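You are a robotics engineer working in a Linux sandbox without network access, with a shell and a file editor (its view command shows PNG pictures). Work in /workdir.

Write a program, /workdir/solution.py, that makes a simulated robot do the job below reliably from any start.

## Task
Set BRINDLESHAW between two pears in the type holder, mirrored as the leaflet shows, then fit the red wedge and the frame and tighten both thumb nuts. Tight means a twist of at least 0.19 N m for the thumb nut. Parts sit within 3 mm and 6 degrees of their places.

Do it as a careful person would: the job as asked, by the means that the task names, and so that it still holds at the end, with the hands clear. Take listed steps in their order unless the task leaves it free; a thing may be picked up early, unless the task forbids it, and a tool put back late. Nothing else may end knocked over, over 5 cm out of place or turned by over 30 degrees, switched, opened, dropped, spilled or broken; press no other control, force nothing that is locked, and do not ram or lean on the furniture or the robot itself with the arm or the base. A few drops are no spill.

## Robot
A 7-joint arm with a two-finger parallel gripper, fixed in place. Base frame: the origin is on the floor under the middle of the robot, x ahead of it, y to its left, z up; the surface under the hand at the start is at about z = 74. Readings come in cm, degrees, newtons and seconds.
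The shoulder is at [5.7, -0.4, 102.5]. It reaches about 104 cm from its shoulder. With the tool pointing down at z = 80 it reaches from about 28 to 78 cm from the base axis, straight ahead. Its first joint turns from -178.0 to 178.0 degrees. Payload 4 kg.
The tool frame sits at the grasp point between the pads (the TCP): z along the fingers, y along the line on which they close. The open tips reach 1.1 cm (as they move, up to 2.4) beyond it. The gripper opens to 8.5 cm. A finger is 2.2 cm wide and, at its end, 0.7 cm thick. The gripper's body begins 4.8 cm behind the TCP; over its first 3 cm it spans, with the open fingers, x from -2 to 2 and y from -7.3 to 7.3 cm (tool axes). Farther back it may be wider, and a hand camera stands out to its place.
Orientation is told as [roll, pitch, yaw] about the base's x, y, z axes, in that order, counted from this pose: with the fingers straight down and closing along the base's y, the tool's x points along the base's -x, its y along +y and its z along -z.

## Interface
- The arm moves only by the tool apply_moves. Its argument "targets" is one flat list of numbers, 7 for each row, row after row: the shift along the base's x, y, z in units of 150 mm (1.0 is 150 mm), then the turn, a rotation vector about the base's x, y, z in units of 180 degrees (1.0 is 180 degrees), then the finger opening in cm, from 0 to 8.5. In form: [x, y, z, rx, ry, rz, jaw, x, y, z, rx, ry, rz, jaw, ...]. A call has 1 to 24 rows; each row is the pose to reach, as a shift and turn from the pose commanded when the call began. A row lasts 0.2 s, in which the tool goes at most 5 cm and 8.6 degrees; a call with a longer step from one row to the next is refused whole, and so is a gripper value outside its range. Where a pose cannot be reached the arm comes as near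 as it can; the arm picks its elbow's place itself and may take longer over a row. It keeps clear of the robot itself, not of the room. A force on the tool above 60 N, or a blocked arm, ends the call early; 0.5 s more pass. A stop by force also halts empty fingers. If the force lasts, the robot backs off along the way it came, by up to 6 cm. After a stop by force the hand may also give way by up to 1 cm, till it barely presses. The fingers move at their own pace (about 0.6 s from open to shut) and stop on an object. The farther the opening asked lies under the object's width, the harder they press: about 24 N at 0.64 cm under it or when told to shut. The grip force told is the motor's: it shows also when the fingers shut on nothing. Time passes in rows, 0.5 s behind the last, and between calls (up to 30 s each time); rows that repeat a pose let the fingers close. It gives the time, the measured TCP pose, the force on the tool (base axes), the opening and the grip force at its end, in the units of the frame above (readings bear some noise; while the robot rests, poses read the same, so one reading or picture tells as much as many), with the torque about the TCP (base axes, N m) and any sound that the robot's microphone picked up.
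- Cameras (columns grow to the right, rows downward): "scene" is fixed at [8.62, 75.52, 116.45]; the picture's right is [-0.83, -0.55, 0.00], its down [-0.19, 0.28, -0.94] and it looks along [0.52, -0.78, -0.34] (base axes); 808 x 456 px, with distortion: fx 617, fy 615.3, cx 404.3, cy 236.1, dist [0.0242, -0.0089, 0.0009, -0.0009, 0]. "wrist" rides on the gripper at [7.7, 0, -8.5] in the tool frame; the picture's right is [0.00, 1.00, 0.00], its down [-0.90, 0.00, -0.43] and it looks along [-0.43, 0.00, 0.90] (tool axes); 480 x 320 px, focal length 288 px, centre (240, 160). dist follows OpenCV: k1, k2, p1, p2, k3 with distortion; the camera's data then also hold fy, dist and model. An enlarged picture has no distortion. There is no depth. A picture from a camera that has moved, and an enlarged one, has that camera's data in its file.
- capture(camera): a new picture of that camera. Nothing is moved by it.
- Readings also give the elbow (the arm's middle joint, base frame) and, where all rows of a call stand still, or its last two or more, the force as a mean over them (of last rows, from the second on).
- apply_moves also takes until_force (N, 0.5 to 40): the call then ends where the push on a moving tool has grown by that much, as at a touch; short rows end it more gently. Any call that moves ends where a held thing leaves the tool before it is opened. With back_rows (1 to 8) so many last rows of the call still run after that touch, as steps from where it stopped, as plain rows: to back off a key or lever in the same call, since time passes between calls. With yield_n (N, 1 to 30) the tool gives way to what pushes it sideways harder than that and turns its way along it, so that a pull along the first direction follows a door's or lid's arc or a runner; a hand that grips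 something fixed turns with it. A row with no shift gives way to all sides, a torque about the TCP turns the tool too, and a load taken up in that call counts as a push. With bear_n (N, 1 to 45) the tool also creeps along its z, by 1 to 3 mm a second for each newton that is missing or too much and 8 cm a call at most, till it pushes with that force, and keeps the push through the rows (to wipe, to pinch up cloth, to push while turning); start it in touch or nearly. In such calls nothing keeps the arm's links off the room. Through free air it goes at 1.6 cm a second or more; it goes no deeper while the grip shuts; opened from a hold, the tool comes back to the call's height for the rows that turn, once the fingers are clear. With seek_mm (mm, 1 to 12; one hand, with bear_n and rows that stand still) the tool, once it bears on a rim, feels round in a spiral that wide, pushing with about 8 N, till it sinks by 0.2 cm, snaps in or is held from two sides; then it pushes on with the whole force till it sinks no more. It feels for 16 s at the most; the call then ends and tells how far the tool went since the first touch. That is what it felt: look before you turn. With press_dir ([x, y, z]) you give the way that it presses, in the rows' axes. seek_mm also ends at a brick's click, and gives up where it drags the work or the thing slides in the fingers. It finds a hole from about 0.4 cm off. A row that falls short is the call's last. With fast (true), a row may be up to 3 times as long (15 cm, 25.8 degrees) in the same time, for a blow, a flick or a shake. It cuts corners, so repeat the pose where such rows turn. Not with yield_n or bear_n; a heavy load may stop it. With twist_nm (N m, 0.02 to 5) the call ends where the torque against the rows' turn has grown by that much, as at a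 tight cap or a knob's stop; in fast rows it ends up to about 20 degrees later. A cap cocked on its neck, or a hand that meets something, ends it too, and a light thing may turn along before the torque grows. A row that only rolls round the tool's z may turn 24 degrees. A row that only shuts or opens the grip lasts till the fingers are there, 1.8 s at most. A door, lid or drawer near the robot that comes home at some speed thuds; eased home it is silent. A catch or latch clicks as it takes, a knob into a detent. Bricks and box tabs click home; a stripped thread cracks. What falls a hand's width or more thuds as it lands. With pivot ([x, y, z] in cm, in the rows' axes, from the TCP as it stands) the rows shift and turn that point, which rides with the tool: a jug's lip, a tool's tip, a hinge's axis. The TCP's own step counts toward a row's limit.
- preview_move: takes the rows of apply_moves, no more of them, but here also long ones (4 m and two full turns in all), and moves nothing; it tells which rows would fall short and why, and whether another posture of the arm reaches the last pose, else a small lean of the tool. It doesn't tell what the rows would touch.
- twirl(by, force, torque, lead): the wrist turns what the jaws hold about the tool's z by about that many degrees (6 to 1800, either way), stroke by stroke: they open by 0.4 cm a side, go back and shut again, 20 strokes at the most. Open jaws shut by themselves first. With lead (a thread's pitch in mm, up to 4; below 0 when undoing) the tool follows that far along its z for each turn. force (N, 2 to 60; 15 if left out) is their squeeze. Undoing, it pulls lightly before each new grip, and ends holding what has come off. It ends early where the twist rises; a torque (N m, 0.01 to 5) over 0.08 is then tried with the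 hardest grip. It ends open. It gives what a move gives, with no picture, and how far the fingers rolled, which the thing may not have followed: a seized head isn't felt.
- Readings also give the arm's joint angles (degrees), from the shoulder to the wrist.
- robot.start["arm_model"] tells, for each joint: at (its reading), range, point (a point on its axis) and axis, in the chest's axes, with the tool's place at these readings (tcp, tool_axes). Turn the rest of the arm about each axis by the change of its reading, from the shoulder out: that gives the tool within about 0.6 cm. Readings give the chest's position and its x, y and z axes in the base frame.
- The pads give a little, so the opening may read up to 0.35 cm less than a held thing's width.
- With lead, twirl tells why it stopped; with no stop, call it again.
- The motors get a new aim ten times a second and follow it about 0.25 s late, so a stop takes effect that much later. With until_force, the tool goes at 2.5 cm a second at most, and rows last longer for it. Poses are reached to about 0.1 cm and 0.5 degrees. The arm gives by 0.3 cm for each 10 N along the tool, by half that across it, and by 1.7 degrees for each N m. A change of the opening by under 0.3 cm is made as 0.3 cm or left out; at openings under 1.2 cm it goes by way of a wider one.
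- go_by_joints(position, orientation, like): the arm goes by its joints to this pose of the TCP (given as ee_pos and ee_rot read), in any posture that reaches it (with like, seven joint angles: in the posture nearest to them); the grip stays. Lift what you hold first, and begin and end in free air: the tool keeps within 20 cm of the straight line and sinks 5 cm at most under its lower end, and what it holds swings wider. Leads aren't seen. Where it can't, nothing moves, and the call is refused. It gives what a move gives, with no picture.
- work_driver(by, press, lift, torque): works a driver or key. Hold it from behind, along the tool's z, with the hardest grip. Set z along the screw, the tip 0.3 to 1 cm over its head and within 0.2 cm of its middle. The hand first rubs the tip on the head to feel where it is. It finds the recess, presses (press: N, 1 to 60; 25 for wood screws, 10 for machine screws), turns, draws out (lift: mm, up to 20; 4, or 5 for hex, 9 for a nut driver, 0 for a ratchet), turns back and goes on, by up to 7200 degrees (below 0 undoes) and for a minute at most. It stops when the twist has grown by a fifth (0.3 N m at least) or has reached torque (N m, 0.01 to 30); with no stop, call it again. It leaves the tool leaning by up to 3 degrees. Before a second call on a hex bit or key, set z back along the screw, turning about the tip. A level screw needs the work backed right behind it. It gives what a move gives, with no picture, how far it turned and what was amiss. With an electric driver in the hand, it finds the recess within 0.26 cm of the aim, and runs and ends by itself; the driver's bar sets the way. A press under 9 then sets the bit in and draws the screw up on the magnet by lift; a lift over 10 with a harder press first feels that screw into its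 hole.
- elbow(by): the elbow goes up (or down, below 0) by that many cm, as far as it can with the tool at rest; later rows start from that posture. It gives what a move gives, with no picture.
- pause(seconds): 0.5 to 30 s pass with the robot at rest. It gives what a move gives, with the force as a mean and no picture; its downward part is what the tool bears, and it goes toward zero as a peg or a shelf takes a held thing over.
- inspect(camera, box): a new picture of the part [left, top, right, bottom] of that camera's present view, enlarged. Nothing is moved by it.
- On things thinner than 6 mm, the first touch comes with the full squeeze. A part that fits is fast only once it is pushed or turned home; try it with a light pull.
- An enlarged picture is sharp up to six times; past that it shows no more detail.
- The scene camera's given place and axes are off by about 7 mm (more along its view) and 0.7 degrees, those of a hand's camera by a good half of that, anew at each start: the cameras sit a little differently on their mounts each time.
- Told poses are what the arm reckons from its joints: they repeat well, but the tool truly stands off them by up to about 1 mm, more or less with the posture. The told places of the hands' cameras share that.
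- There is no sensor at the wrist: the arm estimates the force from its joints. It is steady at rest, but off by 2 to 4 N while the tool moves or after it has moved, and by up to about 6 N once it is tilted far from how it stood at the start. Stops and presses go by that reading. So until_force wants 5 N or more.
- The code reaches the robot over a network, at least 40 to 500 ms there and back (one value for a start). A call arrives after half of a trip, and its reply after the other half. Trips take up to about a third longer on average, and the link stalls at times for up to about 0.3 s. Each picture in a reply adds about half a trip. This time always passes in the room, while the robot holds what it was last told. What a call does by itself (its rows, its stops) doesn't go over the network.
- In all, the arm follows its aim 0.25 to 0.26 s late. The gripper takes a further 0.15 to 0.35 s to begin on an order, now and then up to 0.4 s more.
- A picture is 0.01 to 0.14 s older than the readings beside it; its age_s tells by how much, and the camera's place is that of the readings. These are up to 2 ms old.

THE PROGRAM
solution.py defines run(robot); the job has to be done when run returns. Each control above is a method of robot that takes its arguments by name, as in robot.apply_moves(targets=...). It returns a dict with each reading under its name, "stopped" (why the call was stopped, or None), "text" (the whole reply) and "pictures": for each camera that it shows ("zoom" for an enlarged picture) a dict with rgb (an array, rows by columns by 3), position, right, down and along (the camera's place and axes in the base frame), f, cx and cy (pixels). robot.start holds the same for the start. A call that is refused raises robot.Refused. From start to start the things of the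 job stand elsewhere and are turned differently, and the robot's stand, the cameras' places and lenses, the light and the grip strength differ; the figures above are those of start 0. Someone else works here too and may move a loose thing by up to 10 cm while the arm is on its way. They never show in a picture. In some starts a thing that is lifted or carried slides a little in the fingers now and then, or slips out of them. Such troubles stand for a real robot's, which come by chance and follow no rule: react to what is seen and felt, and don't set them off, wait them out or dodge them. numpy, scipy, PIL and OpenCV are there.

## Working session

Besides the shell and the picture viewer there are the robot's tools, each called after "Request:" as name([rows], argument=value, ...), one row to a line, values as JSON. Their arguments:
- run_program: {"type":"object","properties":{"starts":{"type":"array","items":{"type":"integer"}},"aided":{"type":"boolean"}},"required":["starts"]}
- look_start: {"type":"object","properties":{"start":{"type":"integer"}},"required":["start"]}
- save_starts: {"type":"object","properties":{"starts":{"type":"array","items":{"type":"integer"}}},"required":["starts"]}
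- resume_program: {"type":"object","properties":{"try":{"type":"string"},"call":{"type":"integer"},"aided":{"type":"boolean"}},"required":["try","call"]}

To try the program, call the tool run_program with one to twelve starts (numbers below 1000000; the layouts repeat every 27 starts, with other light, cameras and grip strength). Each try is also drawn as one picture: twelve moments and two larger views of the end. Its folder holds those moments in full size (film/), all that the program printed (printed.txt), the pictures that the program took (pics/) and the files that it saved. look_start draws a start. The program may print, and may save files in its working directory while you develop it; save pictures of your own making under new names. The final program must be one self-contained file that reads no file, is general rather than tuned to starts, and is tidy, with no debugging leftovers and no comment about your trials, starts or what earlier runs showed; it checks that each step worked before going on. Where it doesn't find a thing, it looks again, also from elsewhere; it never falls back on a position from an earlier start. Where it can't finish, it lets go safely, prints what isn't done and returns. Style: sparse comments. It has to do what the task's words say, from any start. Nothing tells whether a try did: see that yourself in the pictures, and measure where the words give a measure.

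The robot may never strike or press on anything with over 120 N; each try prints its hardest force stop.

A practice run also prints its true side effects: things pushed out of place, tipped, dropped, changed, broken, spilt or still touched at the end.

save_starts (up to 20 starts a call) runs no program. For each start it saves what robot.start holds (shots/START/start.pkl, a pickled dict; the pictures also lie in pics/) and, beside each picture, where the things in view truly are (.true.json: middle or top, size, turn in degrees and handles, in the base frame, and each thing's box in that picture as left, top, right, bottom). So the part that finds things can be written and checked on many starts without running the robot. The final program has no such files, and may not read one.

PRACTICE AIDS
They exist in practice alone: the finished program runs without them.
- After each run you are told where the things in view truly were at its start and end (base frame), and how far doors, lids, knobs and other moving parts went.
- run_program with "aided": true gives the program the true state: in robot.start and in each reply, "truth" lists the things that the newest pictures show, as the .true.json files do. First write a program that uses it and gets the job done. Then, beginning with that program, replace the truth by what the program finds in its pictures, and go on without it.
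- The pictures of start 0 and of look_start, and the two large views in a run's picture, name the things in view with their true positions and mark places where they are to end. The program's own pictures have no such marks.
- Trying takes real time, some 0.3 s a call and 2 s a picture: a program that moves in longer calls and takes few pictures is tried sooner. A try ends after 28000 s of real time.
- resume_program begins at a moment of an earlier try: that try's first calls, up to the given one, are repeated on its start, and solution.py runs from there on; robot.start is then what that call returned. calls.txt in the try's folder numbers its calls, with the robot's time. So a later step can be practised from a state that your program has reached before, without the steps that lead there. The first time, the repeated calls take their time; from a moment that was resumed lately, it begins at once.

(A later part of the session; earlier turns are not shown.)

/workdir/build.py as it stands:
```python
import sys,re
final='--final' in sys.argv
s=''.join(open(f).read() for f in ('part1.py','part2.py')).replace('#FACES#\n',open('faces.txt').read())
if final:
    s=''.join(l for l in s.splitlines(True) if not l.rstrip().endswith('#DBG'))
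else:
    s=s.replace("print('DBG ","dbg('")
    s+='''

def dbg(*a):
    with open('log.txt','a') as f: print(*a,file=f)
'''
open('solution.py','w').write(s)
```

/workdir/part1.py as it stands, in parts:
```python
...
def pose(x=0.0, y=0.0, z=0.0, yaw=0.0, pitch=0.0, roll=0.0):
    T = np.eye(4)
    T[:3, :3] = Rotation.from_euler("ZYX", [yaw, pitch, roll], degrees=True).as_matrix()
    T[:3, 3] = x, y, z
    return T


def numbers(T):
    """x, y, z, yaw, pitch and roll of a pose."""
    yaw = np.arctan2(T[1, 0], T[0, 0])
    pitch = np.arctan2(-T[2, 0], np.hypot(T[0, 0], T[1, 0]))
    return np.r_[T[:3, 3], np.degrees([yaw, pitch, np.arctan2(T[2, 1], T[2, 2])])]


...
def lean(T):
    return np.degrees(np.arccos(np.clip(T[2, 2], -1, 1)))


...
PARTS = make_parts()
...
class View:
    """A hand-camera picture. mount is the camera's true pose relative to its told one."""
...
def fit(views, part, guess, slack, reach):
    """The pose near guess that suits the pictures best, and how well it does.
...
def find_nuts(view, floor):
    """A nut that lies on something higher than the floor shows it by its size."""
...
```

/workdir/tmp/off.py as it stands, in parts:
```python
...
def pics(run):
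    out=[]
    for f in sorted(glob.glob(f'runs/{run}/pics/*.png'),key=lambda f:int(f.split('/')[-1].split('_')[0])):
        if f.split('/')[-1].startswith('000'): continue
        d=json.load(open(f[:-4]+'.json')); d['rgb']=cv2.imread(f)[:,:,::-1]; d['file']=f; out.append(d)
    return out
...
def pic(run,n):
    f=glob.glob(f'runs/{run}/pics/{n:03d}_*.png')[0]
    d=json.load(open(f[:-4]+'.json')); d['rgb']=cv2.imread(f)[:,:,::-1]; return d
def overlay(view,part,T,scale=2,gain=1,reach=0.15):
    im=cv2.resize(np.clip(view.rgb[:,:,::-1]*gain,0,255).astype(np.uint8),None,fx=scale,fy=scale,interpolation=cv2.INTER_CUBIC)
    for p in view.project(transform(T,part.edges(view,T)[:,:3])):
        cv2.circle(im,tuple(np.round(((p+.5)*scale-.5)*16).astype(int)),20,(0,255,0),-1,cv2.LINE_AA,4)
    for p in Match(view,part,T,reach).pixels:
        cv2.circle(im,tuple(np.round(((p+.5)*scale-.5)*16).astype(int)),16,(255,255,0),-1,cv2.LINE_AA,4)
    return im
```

```bash
cd /workdir && sed -n 380,746p part1.py
```

```text
def agreement(matches, T, spread, tolerance=0.02):
    """The share of the part's edges in view that lie where pose T puts them."""
    close = sum((np.abs(m.errors(T, spread)) < np.maximum(tolerance, 0.8 / m.scale)).sum()
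                for m in matches)
    return close / max(20, sum(m.visible for m in matches))


def solve(errors, x, scale):
    """Robust least squares for unknowns that are about 1 in size and likely near 0."""
    for _ in range(6):
        now = errors(x)
        slope = np.stack([(errors(x + 1e-3 * e) - now) / 1e-3 for e in np.eye(len(x))], 1)
        weighted = slope.T / (scale ** 2 + now ** 2)
        x = x - np.linalg.solve(weighted @ slope + np.eye(len(x)), weighted @ now + x)
    return x


def fit(views, part, guess, slack, reach):
    """The pose near guess that suits the pictures best, and how well it does.

    slack tells how far x, y, z, yaw, pitch and roll may be off.
    """
    x, T = np.zeros(7), guess
    reaches = [reach]
    while reaches[-1] > 0.07:
        reaches.append(0.6 * reaches[-1])
    for reach in reaches + reaches[-1:]:
        matches = [Match(view, part, T, reach) for view in views]

        def errors(x):
            moved = guess @ pose(*x[:6] * slack)
            return np.concatenate([m.errors(moved, 0.3 * x[6]) for m in matches])

        x = solve(errors, x, max(0.012, 0.25 * reach))
        T = guess @ pose(*x[:6] * slack)
    return T, agreement(matches, T, 0.3 * x[6])


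def calibrate(views, holder):
    """The camera's true mount and the holder's pose, from views of the holder."""
    slack = np.array([0.5, 0.5, 0.5, 0.6, 0.6, 0.6, 1, 1, 1, 2, 0.3])
    x = np.zeros(len(slack))

    def apply(x):
        values = x * slack
        mount = pose(*values[:6])
        for view in views:
            view.pose = view.told @ mount
        return mount, holder @ pose(*values[6:10]), values[10]

    for reach in (1.0, 0.7, 0.5, 0.3, 0.15, 0.1):
        T = apply(x)[1]
        matches = [Match(view, PARTS["holder"], T, reach) for view in views]

        def errors(x):
            state = apply(x)[1:]
            return np.concatenate([m.errors(*state) for m in matches])

        x = solve(errors, x, 0.25 * reach)
    mount, T, spread = apply(x)
    return mount, T, agreement(matches, T, spread, 0.06)


class Reader:
    """Tells sorts by their faces, at any turn."""

    CELL, HALF, PLAY = 0.07, 19, 4

    def __init__(self):
        side, fine = 2 * self.HALF + 1, 4
        self.labels, faces, masks = [], [], []

        def draw(loops, yaw):
            canvas = np.zeros((side * fine,) * 2, np.uint8)
            turn = pose(yaw=yaw)[:2, :2].T * fine / self.CELL
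            cv2.fillPoly(canvas, [np.round(loop @ turn + (side * fine - 1) / 2).astype(np.int32)
                                  for loop in loops], 255)
            return cv2.resize(canvas, (side, side), interpolation=cv2.INTER_AREA) / 255

        for name in FACES:
            part = PARTS[name]
            for yaw in range(0, part.turn, 5):
                mask = draw([rectangle(part.width - 0.1, 1.8)], yaw).ravel() > 0.5
                face = cv2.GaussianBlur(draw(part.outline, yaw), (0, 0), 0.7).ravel()
                face = (face - face[mask].mean()) * mask
                self.labels.append((name, yaw))
                faces.append(face / np.linalg.norm(face))
                masks.append(mask)
        self.faces, self.masks = np.float32(faces).T, np.float32(masks).T

    def read(self, plan, light, middle):
        """Name, pose and likeness of the face about this point."""
        cell = (middle[:2] - plan.origin) / plan.cell
        side = 2 * self.HALF + 1
        patch = cv2.getRectSubPix(light, (side + 2 * self.PLAY,) * 2, tuple(cell))
        windows = np.lib.stride_tricks.sliding_window_view(patch - patch.mean(), (side, side))
        windows = windows.reshape(-1, side * side)
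        spread = windows ** 2 @ self.masks - (windows @ self.masks) ** 2 / self.masks.sum(0)
        likeness = windows @ self.faces / np.sqrt(np.maximum(spread, 0) + 1e4)
        window, label = np.unravel_index(likeness.argmax(), likeness.shape)
        row, column = divmod(window, 2 * self.PLAY + 1)
        x, y, z = plan.points(cell + [column - self.PLAY, row - self.PLAY])
        name, yaw = self.labels[label]
        return name, pose(x, y, z - PARTS[name].height, yaw), float(likeness.max())

    def find(self, view, floor):
        plan = Plan(view, floor + PARTS["*"].height, self.CELL)
        light = plan.mix(BRIGHT)
        strokes = cv2.morphologyEx(light, cv2.MORPH_TOPHAT, plan.disc(1.6))
        near = cv2.dilate(strokes, plan.disc(1.0))
        red, green, blue = np.moveaxis(plan.rgb, -1, 0)
        yellow = (blue < 0.92 * light) & (green > 0.82 * red)
        found = [self.read(plan, light, middle) for middle, _, length, _
                 in plan.boxes((strokes > np.maximum(40, 0.6 * near)) & yellow)
                 if 1.0 < length < 2.8]
        return [sighting for sighting in found if sighting[2] > 0.85]


def find_wedges(view, floor):
    plan = Plan(view, floor + 1.5, 0.07)
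    red = cv2.GaussianBlur(plan.mix(RED), (0, 0), 1)
    return [("wedge", pose(*middle[:2], floor, yaw + 90), 0.8)
            for middle, yaw, length, width in plan.boxes(red > max(25, 0.45 * red.max()))
            if 1.5 < length < 4 and 0.7 < width < 3]


def find_fallen(view, floor, kind):
    """Pose on the floor, length and width of each upturned side of a sort, wedge or nut."""
    plan = Plan(view, floor + 1.6, 0.07)
    if kind == "nut":
        mask, shortest, widest = plan.white(0.15, 1.45), 2.2, 1.9
    else:
        image = cv2.GaussianBlur(plan.mix(RED if kind == "wedge" else YELLOW), (0, 0), 1)
        image = cv2.morphologyEx(image, cv2.MORPH_OPEN, plan.disc(0.5))
        mask = image > np.maximum(25, 0.55 * cv2.dilate(image, plan.disc(3)))
        shortest, widest = 1.7, 3
    return [(pose(*middle[:2], floor, yaw), length, width)
            for middle, yaw, length, width in plan.boxes(mask)
            if shortest < length < 3 and 0.6 < width < widest]


def resting_pose(views, model, place):
    """Which way up a fallen piece lies at a place whose yaw follows its sides."""
    results = []
    for turn in Rotation.create_group("O").as_matrix():
        T = place.copy()
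        T[:3, :3] = place[:3, :3] @ turn
        T = T @ pose(z=-model.height / 2)
        T = lifted(T, place[2, 3] - model.box(T)[:, 2].min())
        T, quality = fit(views, model, T, (0.15, 0.15, 0.15, 2, 2, 2), 0.3)
        results.append(((quality - 0.4) * sum(len(model.edges(view, T)) for view in views), T))
    print('DBG resting', [(round(s), relative(place, T)[:3, 2].round().astype(int).tolist()) for s, T in sorted(results, key=lambda r: -r[0])[:8]])  #DBG
    return max(results, key=lambda result: result[0])[1]


def find_nuts(view, floor):
    """A nut that lies on something higher than the floor shows it by its size."""
    nut = PARTS["nut"]
    plan = Plan(view, floor + nut.height, 0.07)
    white = plan.rgb.min(-1)
    radius = np.hypot(*np.mgrid[-23:24, -23:24]) * plan.cell
    ring = cv2.GaussianBlur(np.float32((radius > 0.33) & (radius < 1.23)), (0, 0), 1)
    likeness = cv2.matchTemplate(white, ring, cv2.TM_CCOEFF_NORMED)
    likeness *= cv2.matchTemplate(white, ring, cv2.TM_CCOEFF) > 20 * ring.size * ring.var()
    found = []
    for cell in np.argwhere((likeness > 0.74) & (likeness == cv2.dilate(likeness, plan.disc(2)))):
        T = pose(*plan.points(cell[::-1] + 23)[:2], floor)
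        sized, quality = fit([view], nut, T, (0.5, 0.5, 3, 0, 0, 0), 0.3)
        off_floor = quality > 0.5 and 0.9 < sized[2, 3] - floor < 5
        found.append(("nut", sized if off_floor else T, float(likeness[tuple(cell)])))
    return found


def find_holders(view, z):
    """Poses of silver plates on a brown base."""
    holder, plan = PARTS["holder"], Plan(view, z, 0.12)
    image = cv2.GaussianBlur(plan.rgb.min(-1), (0, 0), 1)
    low, high = np.percentile(image[plan.seen], [40, 99])
    base = np.array([[[x, y, 0] for x in range(-14, 15) for y in (-2.9, 2.9)]])
    found = []
    for share in (0.35, 0.55, 0.75):
        for middle, yaw, length, width in plan.boxes(image > low + share * (high - low)):
            if abs(length - holder.width) < 3 and 3.5 < width < 7:
                T, quality = fit([view], holder, pose(*middle, yaw), (1, 1, 1, 2, 0, 0), 1.0)
                red, _, blue = view.sample(view.project(transform(T, base)))[0].T
                brown = np.mean(red - blue > 0.15 * (red + blue)) > 0.5
                if brown and quality > 0.5 and abs(T[2, 3] - z) < 2:
                    found.append((quality, T))
    return [T for _, T in sorted(found, key=lambda result: -result[0])[:1]]


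def find_frames(view, floor):
    """The frame may lie flat or lean on something."""
    frame, plan = PARTS["frame"], Plan(view, floor + 0.6, 0.12)
    image = cv2.GaussianBlur(plan.mix(COLD), (0, 0), 1)
    low, high = np.percentile(image[plan.seen], [50, 99.5])
    found = []
    for middle, yaw, length, width in plan.boxes(image > low + 0.25 * (high - low)):
        if abs(length - frame.width) < 4 and 1.5 < width < 7:
            for roll in (0, 45, -45):
                guess = pose(*middle[:2], floor, yaw, 0, roll)
                T, quality = fit([view], frame, guess, (1, 1, 1, 2, 1, 8), 1.0)
                if quality > 0.5 and abs(T[2, 3] - floor) < 2.5 and lean(T) < 75:
                    found.append(("frame", T if lean(T) > 5 else pose(*numbers(T)[:4]), quality))
    return sorted(found, key=lambda sighting: -sighting[2])[:1]


def clutter(view, middle, points):
    """The share of these points that do not look like the bare ground round middle."""
    ring = middle + raised(np.vstack([circle(radius) for radius in (2.5, 3.5, 4.5)]), 0)
    ground, colours = (np.log(view.sample(view.project(p[None]))[0] + 5) for p in (ring, points))
    return np.mean(np.abs(colours - np.nanmedian(ground, axis=0)).max(1) > 0.6)


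def right_way_up(view, part, T):
    """Of a nearly symmetric face's two turns, the one that suits its outline better."""
    face, results = part.face(), []
    for yaw in (0, 180):
        turned = fit([view], face, T @ pose(yaw=yaw), (0.2, 0.2, 0.2, 3, 0.5, 0.5), 0.1)[0]
        errors = Match(view, face, turned, 0.08).errors(turned)
        results.append((np.minimum(np.abs(errors - np.median(errors)), 0.02).mean(), yaw))
    print('DBG way up', np.array(results)[:, 0] * 1000)  #DBG
    return T @ pose(yaw=min(results)[1])


def tip_reach(opening):
    """How far the fingertips stand beyond the TCP."""
    return np.sqrt(5.7 ** 2 - (opening / 2 - 0.6) ** 2) - 3.28


class Arm:
    """Straight moves of the hand. aim holds its commanded x, y, z, yaw, pitch and roll."""

    def __init__(self, robot):
        self.robot, self.reading = robot, robot.start
        self.jaw = float(np.clip(self.reading["width"], 0, 8.5))
        self.mount, self.tint = np.eye(4), np.ones(3)
        self.aim = self.measured()
        model = robot.start["arm_model"]
        joints = np.array(model["point"])
        self.shoulder = np.array(self.reading["chest position"]) + [*joints[0, :2], joints[1, 2]]
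        self.upper, self.fore = np.linalg.norm(np.diff(joints[[1, 3, 5]], axis=0), axis=1)
        self.wrist = np.linalg.norm(joints[5] - model["tcp"])

    def reaches(self, T):
        """Whether the hand gets there with the elbow up and the wrist bent, but not too far."""
        wrist = transform(T, [0, 0, self.wrist]) - self.shoulder
        distance = np.linalg.norm(wrist)
        if not 26 < distance < self.upper + self.fore - 1.2:
            return False
        out = wrist / distance
        across = heading(bearing(wrist) - 90)
        along = (self.fore ** 2 - self.upper ** 2 + distance ** 2) / (2 * distance * self.fore)
        forearm = along * out - np.sqrt(1 - along ** 2) * np.cross(across, out)
        return forearm @ T[:3, 2] < 0.42 and np.cross(forearm, T[:3, 2]) @ across > 0.22

    def measured(self):
        """The hand's pose as read; its yaw counts whole turns as the last joint does."""
        place = self.reading["ee_pos"]
        roll, pitch, yaw = self.reading["ee_rot"]
        by_joint = self.reading["joint angles"][6] + 180 + bearing(place)
        return np.r_[place, by_joint + wrap(yaw - by_joint), pitch, roll]

    def hand(self):
        return pose(*self.aim)

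    def camera(self):
        axes = np.array([[0, 1, 0, 0], [1, 0, 0, 0], [0, 0, -1, 0], [0, 0, 0, 1]])
        return self.hand() @ pose(*CAMERA_PLACE, pitch=-CAMERA_TILT) @ axes @ self.mount

    def follow(self, path, jaw=None, **options):
        """Runs through these aims. False if a touch, a loss or the arm's reach ended it."""
        self.jaw = self.jaw if jaw is None else float(np.clip(jaw, 0, 8.5))
        for first in range(0, len(path), 20):
            start, rows = self.hand(), []
            for aim in path[first:first + 20]:
                turn = Rotation.from_matrix(pose(*aim)[:3, :3] @ start[:3, :3].T)
                rows += [*(aim[:3] - start[:3, 3]) / 15, *turn.as_rotvec() / np.pi, self.jaw]
            self.reading = self.robot.apply_moves(targets=[float(v) for v in rows], **options)
            now = self.measured()
            now[3] = aim[3] + wrap(now[3] - aim[3])
            if self.reading["stopped"] or "out of reach" in self.reading["text"]:
                self.aim = now
                return False
            self.aim = aim.copy()
        return True

    def go(self, goal, jaw=None, step=4.0, rest=1, **options):
        change = goal - self.aim
        count = int(max(np.linalg.norm(change[:3]) / step, np.abs(change[3:]).sum() / 8.3)) + 1
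        path = [self.aim + change * (k + 1) / count for k in range(count)]
        return self.follow(path + path[-1:] * rest, jaw, **options)

    def adjust(self, T, **options):
        """To pose T, turning the short way."""
        goal = numbers(T)
        goal[3] = self.aim[3] + wrap(goal[3] - self.aim[3])
        return self.go(goal, **options)

    def shift(self, offset, **options):
        return self.go(self.aim + np.r_[offset, 0, 0, 0], **options)

    def unfold(self):
        """Takes up the posture that the rest reckons with: elbow on top, joints mid-range."""
        try:
            self.reading = self.robot.go_by_joints(
                position=[45, 0, TABLE_GUESS + 32], orientation=[0, 0, 180], like=[0, 12, 0, 90, 0, 78, 0])
        except self.robot.Refused:
            self.raise_elbow()
        self.aim = self.measured()

    def is_folded(self):
        _, shoulder, upper, _, fore, wrist, _ = self.reading["joint angles"]
        return abs(upper) > 80 or abs(fore) > 90 or wrist < 0 or shoulder < -30

    def raise_elbow(self):
        if abs(self.reading["joint angles"][2]) > 12:
            self.reading = self.robot.elbow(by=20)
            print('DBG elbow', self.reading['joint angles'], self.measured() - self.aim)  #DBG

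    def set_jaw(self, opening):
        self.follow([self.aim] * 5, opening)
        return self.reading["width"]

    def twirl(self, **options):
        """Screws on with the fingers. True if the twist rose to the torque asked."""
        self.reading = self.robot.twirl(**options)
        self.aim, self.jaw = self.measured(), self.reading["width"]
        print('DBG twirl', options, self.reading['fingers rolled'], self.reading['stopped'], self.aim)  #DBG
        return "torque" in (self.reading["stopped"] or "")

    def picture(self, point=None, span=None):
        """The whole view, or one enlarged about a point so as to be span cm high."""
        if point is None:
            return View(self.robot.capture(camera="wrist")["pictures"]["wrist"], self.mount, self.tint)
        x, y, depth = transform(np.linalg.inv(self.camera()), point)
        half = PICTURE_SIZE / 2 * np.clip(span * FOCAL / depth / PICTURE_SIZE[1], 1 / 6, 0.95)
        middle = np.clip(PICTURE_SIZE / 2 + FOCAL * np.array([x, y]) / depth,
                         half, PICTURE_SIZE - half)
        return self.enlarged([*middle - half, *middle + half])

    def enlarged(self, box):
        reply = self.robot.inspect(camera="wrist", box=[float(v) for v in box])
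        return View(reply["pictures"]["zoom"], self.mount, self.tint)


def unwound(T):
    """The numbers of a hand pose, with the yaw that the last joint allows."""
    aim = numbers(T)
    middle = bearing(aim) + 180
    aim[3] = middle + wrap(aim[3] - middle)
    return aim


def lifted(T, height):
    return pose(z=height) @ T


def hand_for(camera):
    """The hand pose for a camera that looks down the z axis of this pose."""
    return camera @ pose(pitch=CAMERA_TILT) @ pose(*-np.array(CAMERA_PLACE))


def camera_above(point, height, yaw):
    """The hand pose for a camera straight over a point; at yaw 180 it is on the robot's side."""
    return hand_for(pose(*point[:2], point[2] + height, bearing(point) + yaw))
```

```bash
cd /workdir && ls runs | tail -5; ls runs/032*; grep -n "INJECT 14" -A22 runs/032*/log.txt | cut -c1-200 | head -60
```

```text
028_start13
029_start13
030_start13
031_start13
032_start13
calls.txt
film
film.png
log.txt
pics
printed.txt
solution.py
60:INJECT 14 0.25 [ 56.67 -14.05  83.81 276.02   0.     0.  ] 1048.9
61-TROUBLE nut left the fingers 1057.5 [ 56.67 -14.05  88.81 276.02   0.     0.  ] [-33.7, 42.0, -32.3, 82.2, 23.9, 62.9, 93.2]
62-crowding [0 0 0 0 0 0 0 0 0 0 0 0 0 0 0 0 0 0]
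63-examine failed nut [ 56.71 -13.98  76.58   0.    -0.     0.  ] 1 0.7946428571428571
64-candidates nut None [('nut', [76.6, -23.0])]
65-crowding [0.1 0.1 0.1 0.1 0.1 0.1 0.1 0.1]
66-examine nut [ 76.62 -23.06  74.01   0.    -0.     0.  ] 0.95
67-crowding [0.1 0.1 0.1 0.1 0.1 0.1 0.1 0.1]
68-gripped nut 2.49 38.0 [ 76.11 -22.91  76.81 163.25  25.5    0.  ] [-0.3, -1.1, 3.2] 1086.2
69-held nut [ 0.1   0.06  0.   -0.    0.09  0.02] 0.71 tight 0.66  1092.2
70- bring 1.0 True [0.08 0.07 0.97 0.03 0.14 0.23] [-2.3, -0.1, 1.1]
71- bring -0.8 False [0.04 0.03 0.06 0.03 0.14 0.23] [-0.7, 0.5, 2.7]
72-elbow [-38.9, 2.0, -38.7, 134.4, 2.2, 18.5, -1.3] [ 0.    0.07 -0.03  0.11 -0.   -0.3 ]
73-crowding [0.1 0.1 0.1 0.1 0.1 0.1 0.1 0.1 0.1 0.1 0.1 0.1 0.1 0.1 0.1 0.1]
74-examine nut [44.98 -0.03 74.02  0.   -0.    0.  ] 0.96
75-crowding [0.1 0.1 0.1 0.1 0.1 0.1 0.1 0.1 0.1 0.1 0.1 0.1 0.1 0.1 0.1 0.1]
76-gripped nut 2.61 38.3 [ 44.98  -0.03  76.65 179.96   0.     0.  ] [-1.0, -0.2, 1.2] 1117.4
77-held nut [ 0.09  0.05 -0.01 -0.    0.25  0.03] 0.9 tight 0.85  1123.1
78- bring 1.4 True [0.   0.02 1.65 0.18 0.25 0.03] [-1.7, 0.6, 4.9]
79- bring 0.2 False [0.02 0.03 1.65 0.18 0.25 0.03] [-0.2, 1.0, -0.3]
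80- bring 1.53 True [ 0.05 -0.05  1.63 -0.02 -0.35  0.13] [-0.8, 0.4, 3.8]
81- bring 1.51 True [ 0.1  -0.01  1.64 -0.22 -0.35  0.13] [-1.6, -2.0, 4.6]
82- bring 1.49 True [ 0.01  0.05  1.62 -0.12 -0.25  0.13] [-3.2, -1.0, 3.4]
```

```bash
cd /workdir && cat tmp/off.py tmp/ls.py tmp/m.py
```

```text
import sys,glob,json,re; sys.path.insert(0,'.')
from solution import *
np.set_printoptions(precision=2,suppress=True,linewidth=170)
def pics(run):
    out=[]
    for f in sorted(glob.glob(f'runs/{run}/pics/*.png'),key=lambda f:int(f.split('/')[-1].split('_')[0])):
        if f.split('/')[-1].startswith('000'): continue
        d=json.load(open(f[:-4]+'.json')); d['rgb']=cv2.imread(f)[:,:,::-1]; d['file']=f; out.append(d)
    return out
def truth(st):
    T=json.load(open(f'shots/{st%27}/pics/000_scene.true.json'))['things']
    nm=lambda n: n[7].upper() if n.startswith('letter') else '*' if n[0]=='p' else n.split()[-1]
    return [(nm(t['name']),np.array(t['centre']),t['yaw']) for t in T]
import pickle
def pic(run,n):
    f=glob.glob(f'runs/{run}/pics/{n:03d}_*.png')[0]
    d=json.load(open(f[:-4]+'.json')); d['rgb']=cv2.imread(f)[:,:,::-1]; return d
def overlay(view,part,T,scale=2,gain=1,reach=0.15):
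    im=cv2.resize(np.clip(view.rgb[:,:,::-1]*gain,0,255).astype(np.uint8),None,fx=scale,fy=scale,interpolation=cv2.INTER_CUBIC)
    for p in view.project(transform(T,part.edges(view,T)[:,:3])):
        cv2.circle(im,tuple(np.round(((p+.5)*scale-.5)*16).astype(int)),20,(0,255,0),-1,cv2.LINE_AA,4)
    for p in Match(view,part,T,reach).pixels:
        cv2.circle(im,tuple(np.round(((p+.5)*scale-.5)*16).astype(int)),16,(255,255,0),-1,cv2.LINE_AA,4)
    return im
import sys; sys.path.insert(0,'tmp')
from off import *
for p in pics(sys.argv[1])[:int(sys.argv[2])]: print(p['file'].split('/')[-1][:3],round(p['f']),np.round(p['position']).astype(int).tolist(),end='; ')
import sys, cv2, numpy as np
# usage: m.py out ncols scale files...
out,n,sc=sys.argv[1],int(sys.argv[2]),float(sys.argv[3])
ims=[]
for f in sys.argv[4:]:
    im=cv2.imread(f); im=cv2.resize(im,None,fx=sc,fy=sc,interpolation=cv2.INTER_AREA if sc<1 else cv2.INTER_CUBIC)
    cv2.putText(im,f.split('/')[-1][:-4],(3,14),0,0.45,(0,255,255),1); ims.append(im)
H=max(i.shape[0] for i in ims);W=max(i.shape[1] for i in ims)
ims=[cv2.copyMakeBorder(i,0,H-i.shape[0],0,W-i.shape[1],0) for i in ims]
while len(ims)%n: ims.append(np.zeros_like(ims[0]))
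cv2.imwrite(out,np.vstack([np.hstack(ims[i:i+n]) for i in range(0,len(ims),n)]))
```

```bash
cd /workdir && python3 build.py && python3 - <<'E'
import sys; sys.path.insert(0,'tmp')
from off import *
for p in pics('032_start13'):
    if abs(p['position'][0]-56.7)<9 and abs(p['position'][1]+14)<9: print(p['file'].split('/')[-1][:3],round(p['f']),np.round(p['position']).astype(int).tolist(),end='; ')
E
```

```text
474 570 [59, -15, 105]; 498 553 [56, -16, 105]; 526 553 [59, -6, 105]; 528 570 [59, -6, 105]; 530 570 [63, -6, 105]; 573 553 [65, -9, 105]; 600 553 [57, -14, 105]; 602 1034 [64, -16, 90]; 604 570 [57, -14, 105]; 606 288 [57, -14, 114]; 607 512 [57, -14, 114]; 608 512 [57, -14, 114]; 609 576 [57, -14, 114]; 635 976 [56, -6, 92]; 642 850 [53, -21, 90]; 646 862 [50, -10, 90]; 650 862 [50, -10, 90]; 654 862 [50, -10, 90]; 659 469 [56, -14, 105]; 661 1034 [64, -16, 93]; 667 976 [56, -6, 92]; 674 853 [53, -21, 90]; 678 871 [50, -9, 90]; 681 866 [50, -10, 89]; 685 860 [50, -9, 90]; 691 471 [56, -14, 105]; 693 1034 [64, -16, 93]; 699 976 [56, -7, 92]; 706 849 [53, -21, 90]; 710 865 [50, -10, 90]; 715 470 [56, -14, 105]; 717 1034 [63, -16, 93]; 723 976 [56, -6, 92]; 730 853 [53, -21, 90]; 734 873 [50, -10, 90]; 737 871 [50, -9, 90]; 742 472 [56, -14, 105]; 744 1034 [64, -16, 93]; 751 976 [56, -6, 92]; 758 849 [53, -21, 89]; 761 865 [50, -9, 89]; 765 862 [50, -10, 89]; 770 472 [56, -14, 105]; 772 1034 [64, -16, 93]; 778 976 [56, -6, 92]; 785 848 [53, -21, 89]; 788 874 [50, -10, 90]; 794 473 [56, -14, 105]; 796 1034 [63, -16, 93]; 802 976 [56, -6, 92]; 809 850 [53, -21, 89]; 812 872 [50, -10, 90]; 816 866 [50, -9, 89]; 819 862 [50, -10, 89]; 823 857 [50, -9, 89]; 826 862 [50, -9, 89]; 831 474 [56, -14, 105]; 833 1034 [64, -16, 93]; 839 976 [56, -6, 92]; 846 850 [53, -21, 90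]; 850 859 [50, -10, 89]; 853 857 [50, -10, 89]; 857 866 [50, -10, 89]; 862 473 [56, -14, 105]; 864 1034 [64, -16, 92]; 870 976 [56, -7, 92]; 877 852 [53, -21, 90]; 880 866 [50, -9, 89]; 885 473 [56, -14, 105]; 887 1034 [64, -15, 92]; 893 976 [56, -6, 92]; 901 850 [53, -21, 89]; 904 864 [50, -10, 89]; 909 475 [56, -14, 105]; 911 1034 [63, -16, 93]; 917 976 [56, -6, 92]; 924 851 [53, -21, 89]; 928 864 [50, -10, 89]; 931 862 [50, -10, 89]; 934 871 [50, -10, 89]; 938 858 [50, -10, 89]; 941 858 [50, -10, 89]; 944 865 [50, -9, 89]; 948 867 [50, -9, 89]; 953 475 [56, -14, 105]; 955 1034 [64, -15, 92]; 961 976 [56, -6, 92]; 968 848 [53, -21, 89]; 971 858 [50, -10, 89]; 974 867 [50, -10, 89]; 978 865 [50, -9, 89]; 983 476 [56, -14, 105]; 985 1034 [64, -16, 92]; 991 976 [56, -6, 92]; 998 851 [53, -21, 89]; 100 866 [50, -10, 89]; 100 872 [50, -10, 89]; 100 858 [50, -10, 89]; 101 877 [50, -9, 89]; 101 476 [56, -14, 105]; 101 1034 [63, -16, 92]; 102 976 [56, -6, 92]; 103 847 [53, -21, 89]; 103 865 [50, -10, 89]; 103 866 [50, -10, 89]; 104 868 [50, -10, 89]; 104 862 [50, -9, 89]; 104 477 [56, -14, 105]; 105 1034 [64, -16, 92]; 105 976 [56, -6, 92]; 106 850 [53, -21, 89]; 106 870 [50, -10, 89]; 107 866 [50, -10, 89]; 107 871 [50, -9, 89]; 107 478 [56, -14, 105]; 108 1034 [64, -16, 92]; 108 976 [56, -6, 92]; 109 848 [53, -21, 89]; 109 871 [50, -10, 89]; 110 859 [50, -10, 89]; 110 872 [50, -10, 89]; 110 870 [50, -10, 89]; 111 873 [50, -10, 89]; 111 875 [50, -9, 89]; 111 478 [56, -14, 105]; 112 1034 [64, -16, 92]; 112 976 [56, -6, 92]; 113 849 [53, -21, 89]; 113 869 [50, -10, 89]; 114 870 [50, -10, 89]; 114 871 [50, -9, 89]; 114 480 [56, -14, 105]; 115 1034 [63, -16, 92]; 115 976 [56, -6, 92]; 116 852 [53, -21, 89]; 116 874 [50, -10, 89]; 117 866 [50, -10, 89]; 117 864 [50, -9, 89]; 117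 480 [56, -14, 105]; 118 1034 [64, -16, 93]; 118 976 [56, -6, 92]; 119 853 [53, -21, 89]; 119 870 [50, -10, 89]; 120 862 [50, -10, 89]; 
```

```bash
cd /workdir && P=runs/032_start13/pics && python3 tmp/m.py tmp/a.png 3 1 $P/600_* $P/602_* $P/604_* $P/635_* $P/642_* $P/661_*
```

```text
Traceback (most recent call last):
  File "/workdir/tmp/m.py", line 6, in <module>
    im=cv2.imread(f); im=cv2.resize(im,None,fx=sc,fy=sc,interpolation=cv2.INTER_AREA if sc<1 else cv2.INTER_CUBIC)
                         ~~~~~~~~~~^^^^^^^^^^^^^^^^^^^^^^^^^^^^^^^^^^^^^^^^^^^^^^^^^^^^^^^^^^^^^^^^^^^^^^^^^^^^^^^
cv2.error: OpenCV(4.12.0) /io/opencv/modules/imgproc/src/resize.cpp:4208: error: (-215:Assertion failed) !ssize.empty() in function 'resize'
```

View /workdir/tmp/a.png

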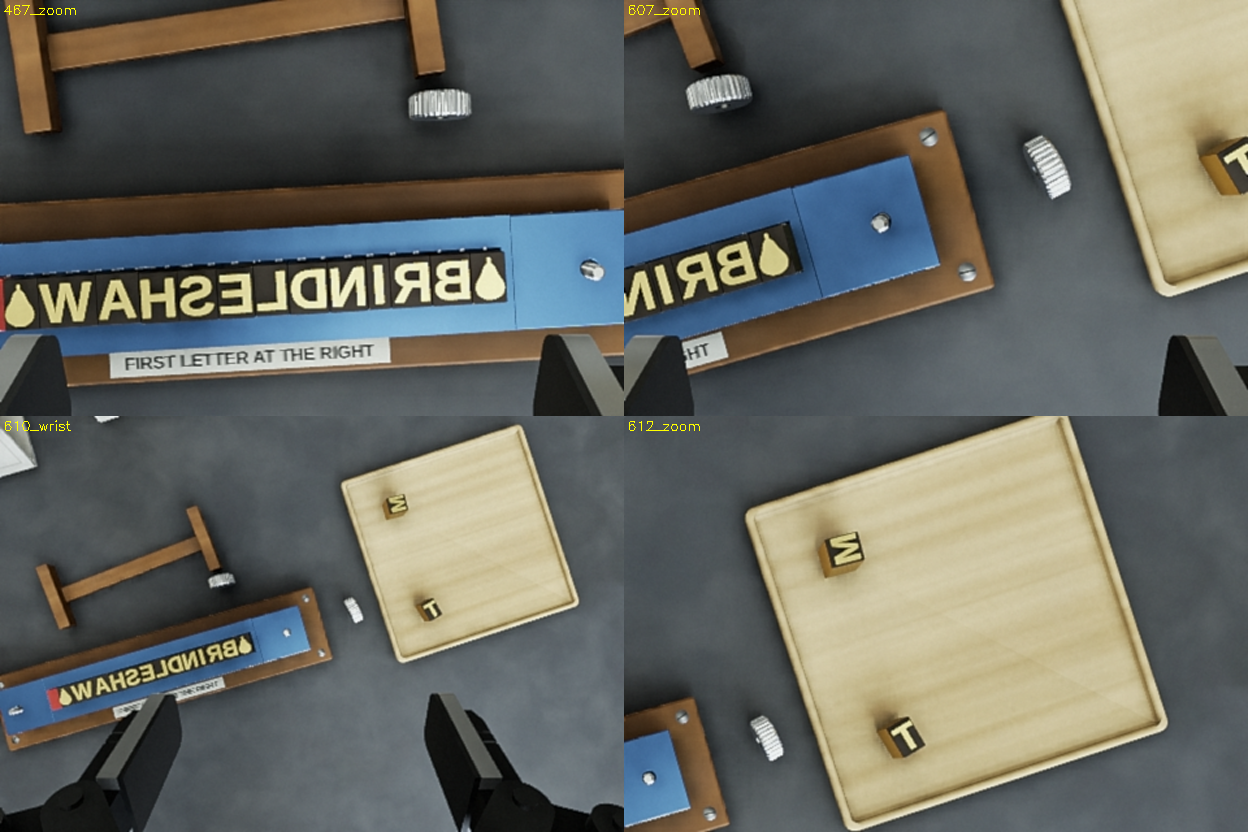

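```bash
cd /workdir && P=runs/032_start13/pics && python3 tmp/m.py tmp/a.png 3 1 $P/600_*.png $P/602_*.png $P/604_*.png $P/635_*.png $P/642_*.png $P/661_*.png
```

```text
(no output)
```

View /workdir/tmp/a.png

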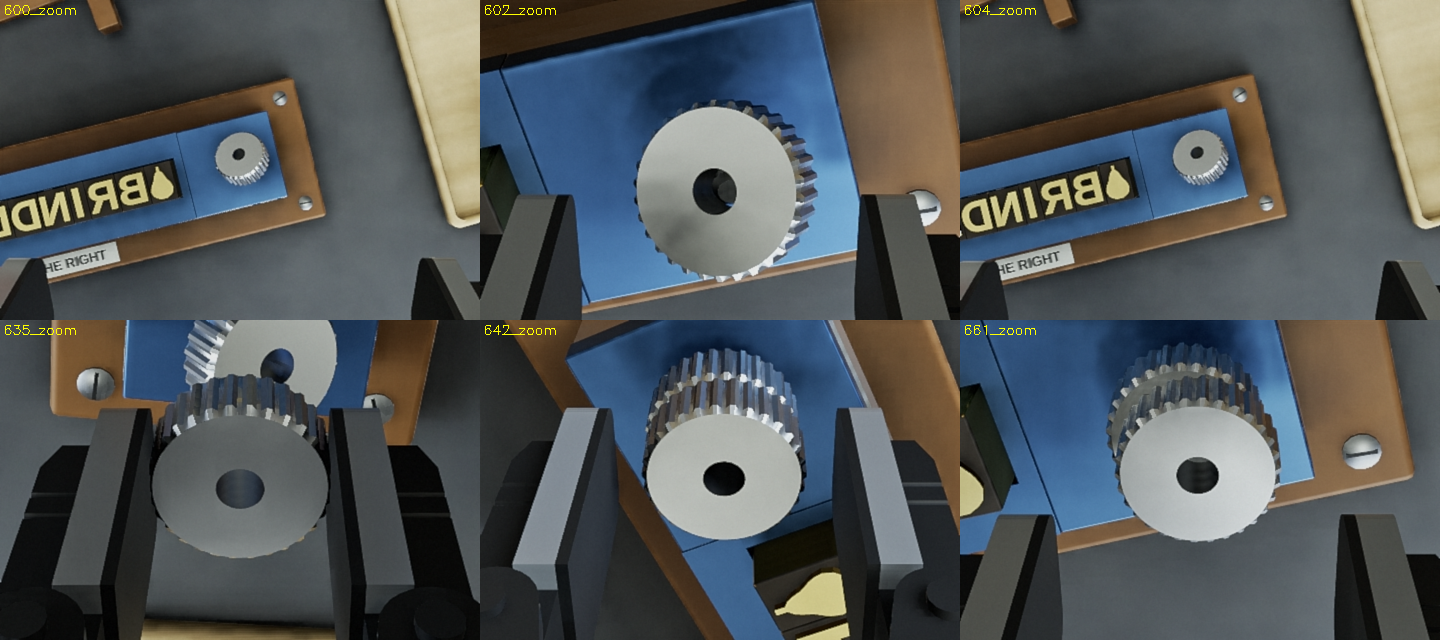

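```bash
cd /workdir && cat > tmp/t1.py <<'E'
import sys; sys.path.insert(0,'tmp')
from off import *
S=pickle.load(open('runs/023_start13/state.pkl','rb'))
nut=PARTS['nut']
va=View(pic('032_start13',600),S['mount'],S['tint']); v=View(pic('032_start13',602),S['mount'],S['tint'])
for lv in (0,2.6,4.1):
    print(lv,[(numbers(T),round(q,2)) for _,T,q in find_nuts(va,74+lv)], [(numbers(T),round(q,2)) for _,T,q in find_nuts(v,74+lv)])
rough=pose(56.71,-13.98,76.58)
ims=[]
for g in [T for _,T,_ in find_nuts(v,76.58)]+[rough]:
  for slack,reach in (((.4,.4,.3,0,8,8),.3),((.4,.4,1,0,12,12),.3),((.6,.6,1,0,12,12),.5)):
    T,q=fit([v],nut,g,slack,reach); print(numbers(g),slack,numbers(T),round(q,2),lean(T)); ims.append(overlay(v,nut,T,1))
print(numbers(S['holder']@pose(14,0,.6)))
cv2.imwrite('tmp/a.png',np.vstack([np.hstack(ims[:3]),np.hstack(ims[3:6])]))
E
python3 tmp/t1.py
```

```text
0 [] []
2.6 [(array([ 56.72, -13.97,  76.6 ,   0.  ,  -0.  ,   0.  ]), 0.84)] []
4.1 [(array([ 56.68, -14.03,  78.1 ,   0.  ,  -0.  ,   0.  ]), 0.88)] []
[ 56.71 -13.98  76.58   0.    -0.     0.  ] (0.4, 0.4, 0.3, 0, 8, 8) [ 56.32 -14.06  77.75   0.    28.22  -8.68] 0.68 29.420060722772895
[ 56.71 -13.98  76.58   0.    -0.     0.  ] (0.4, 0.4, 1, 0, 12, 12) [ 56.05 -13.59  75.67   0.    -4.41   2.63] 0.3 5.1354117888963
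[ 56.71 -13.98  76.58   0.    -0.     0.  ] (0.6, 0.6, 1, 0, 12, 12) [ 56.51 -14.19  78.14   0.    29.62 -12.4 ] 0.81 31.895669094973144
[ 56.42 -14.05  77.18 -90.04  -0.     0.  ]Traceback (most recent call last):
  File "/workdir/tmp/t1.py", line 14, in <module>
    cv2.imwrite('tmp/a.png',np.vstack([np.hstack(ims[:3]),np.hstack(ims[3:6])]))
                                                          ~~~~~~~~~^^^^^^^^^^
    return _nx.concatenate(arrs, 1, dtype=dtype, casting=casting)
           ~~~~~~~~~~~~~~~^^^^^^^^^^^^^^^^^^^^^^^^^^^^^^^^^^^^^^^
ValueError: need at least one array to concatenate
```

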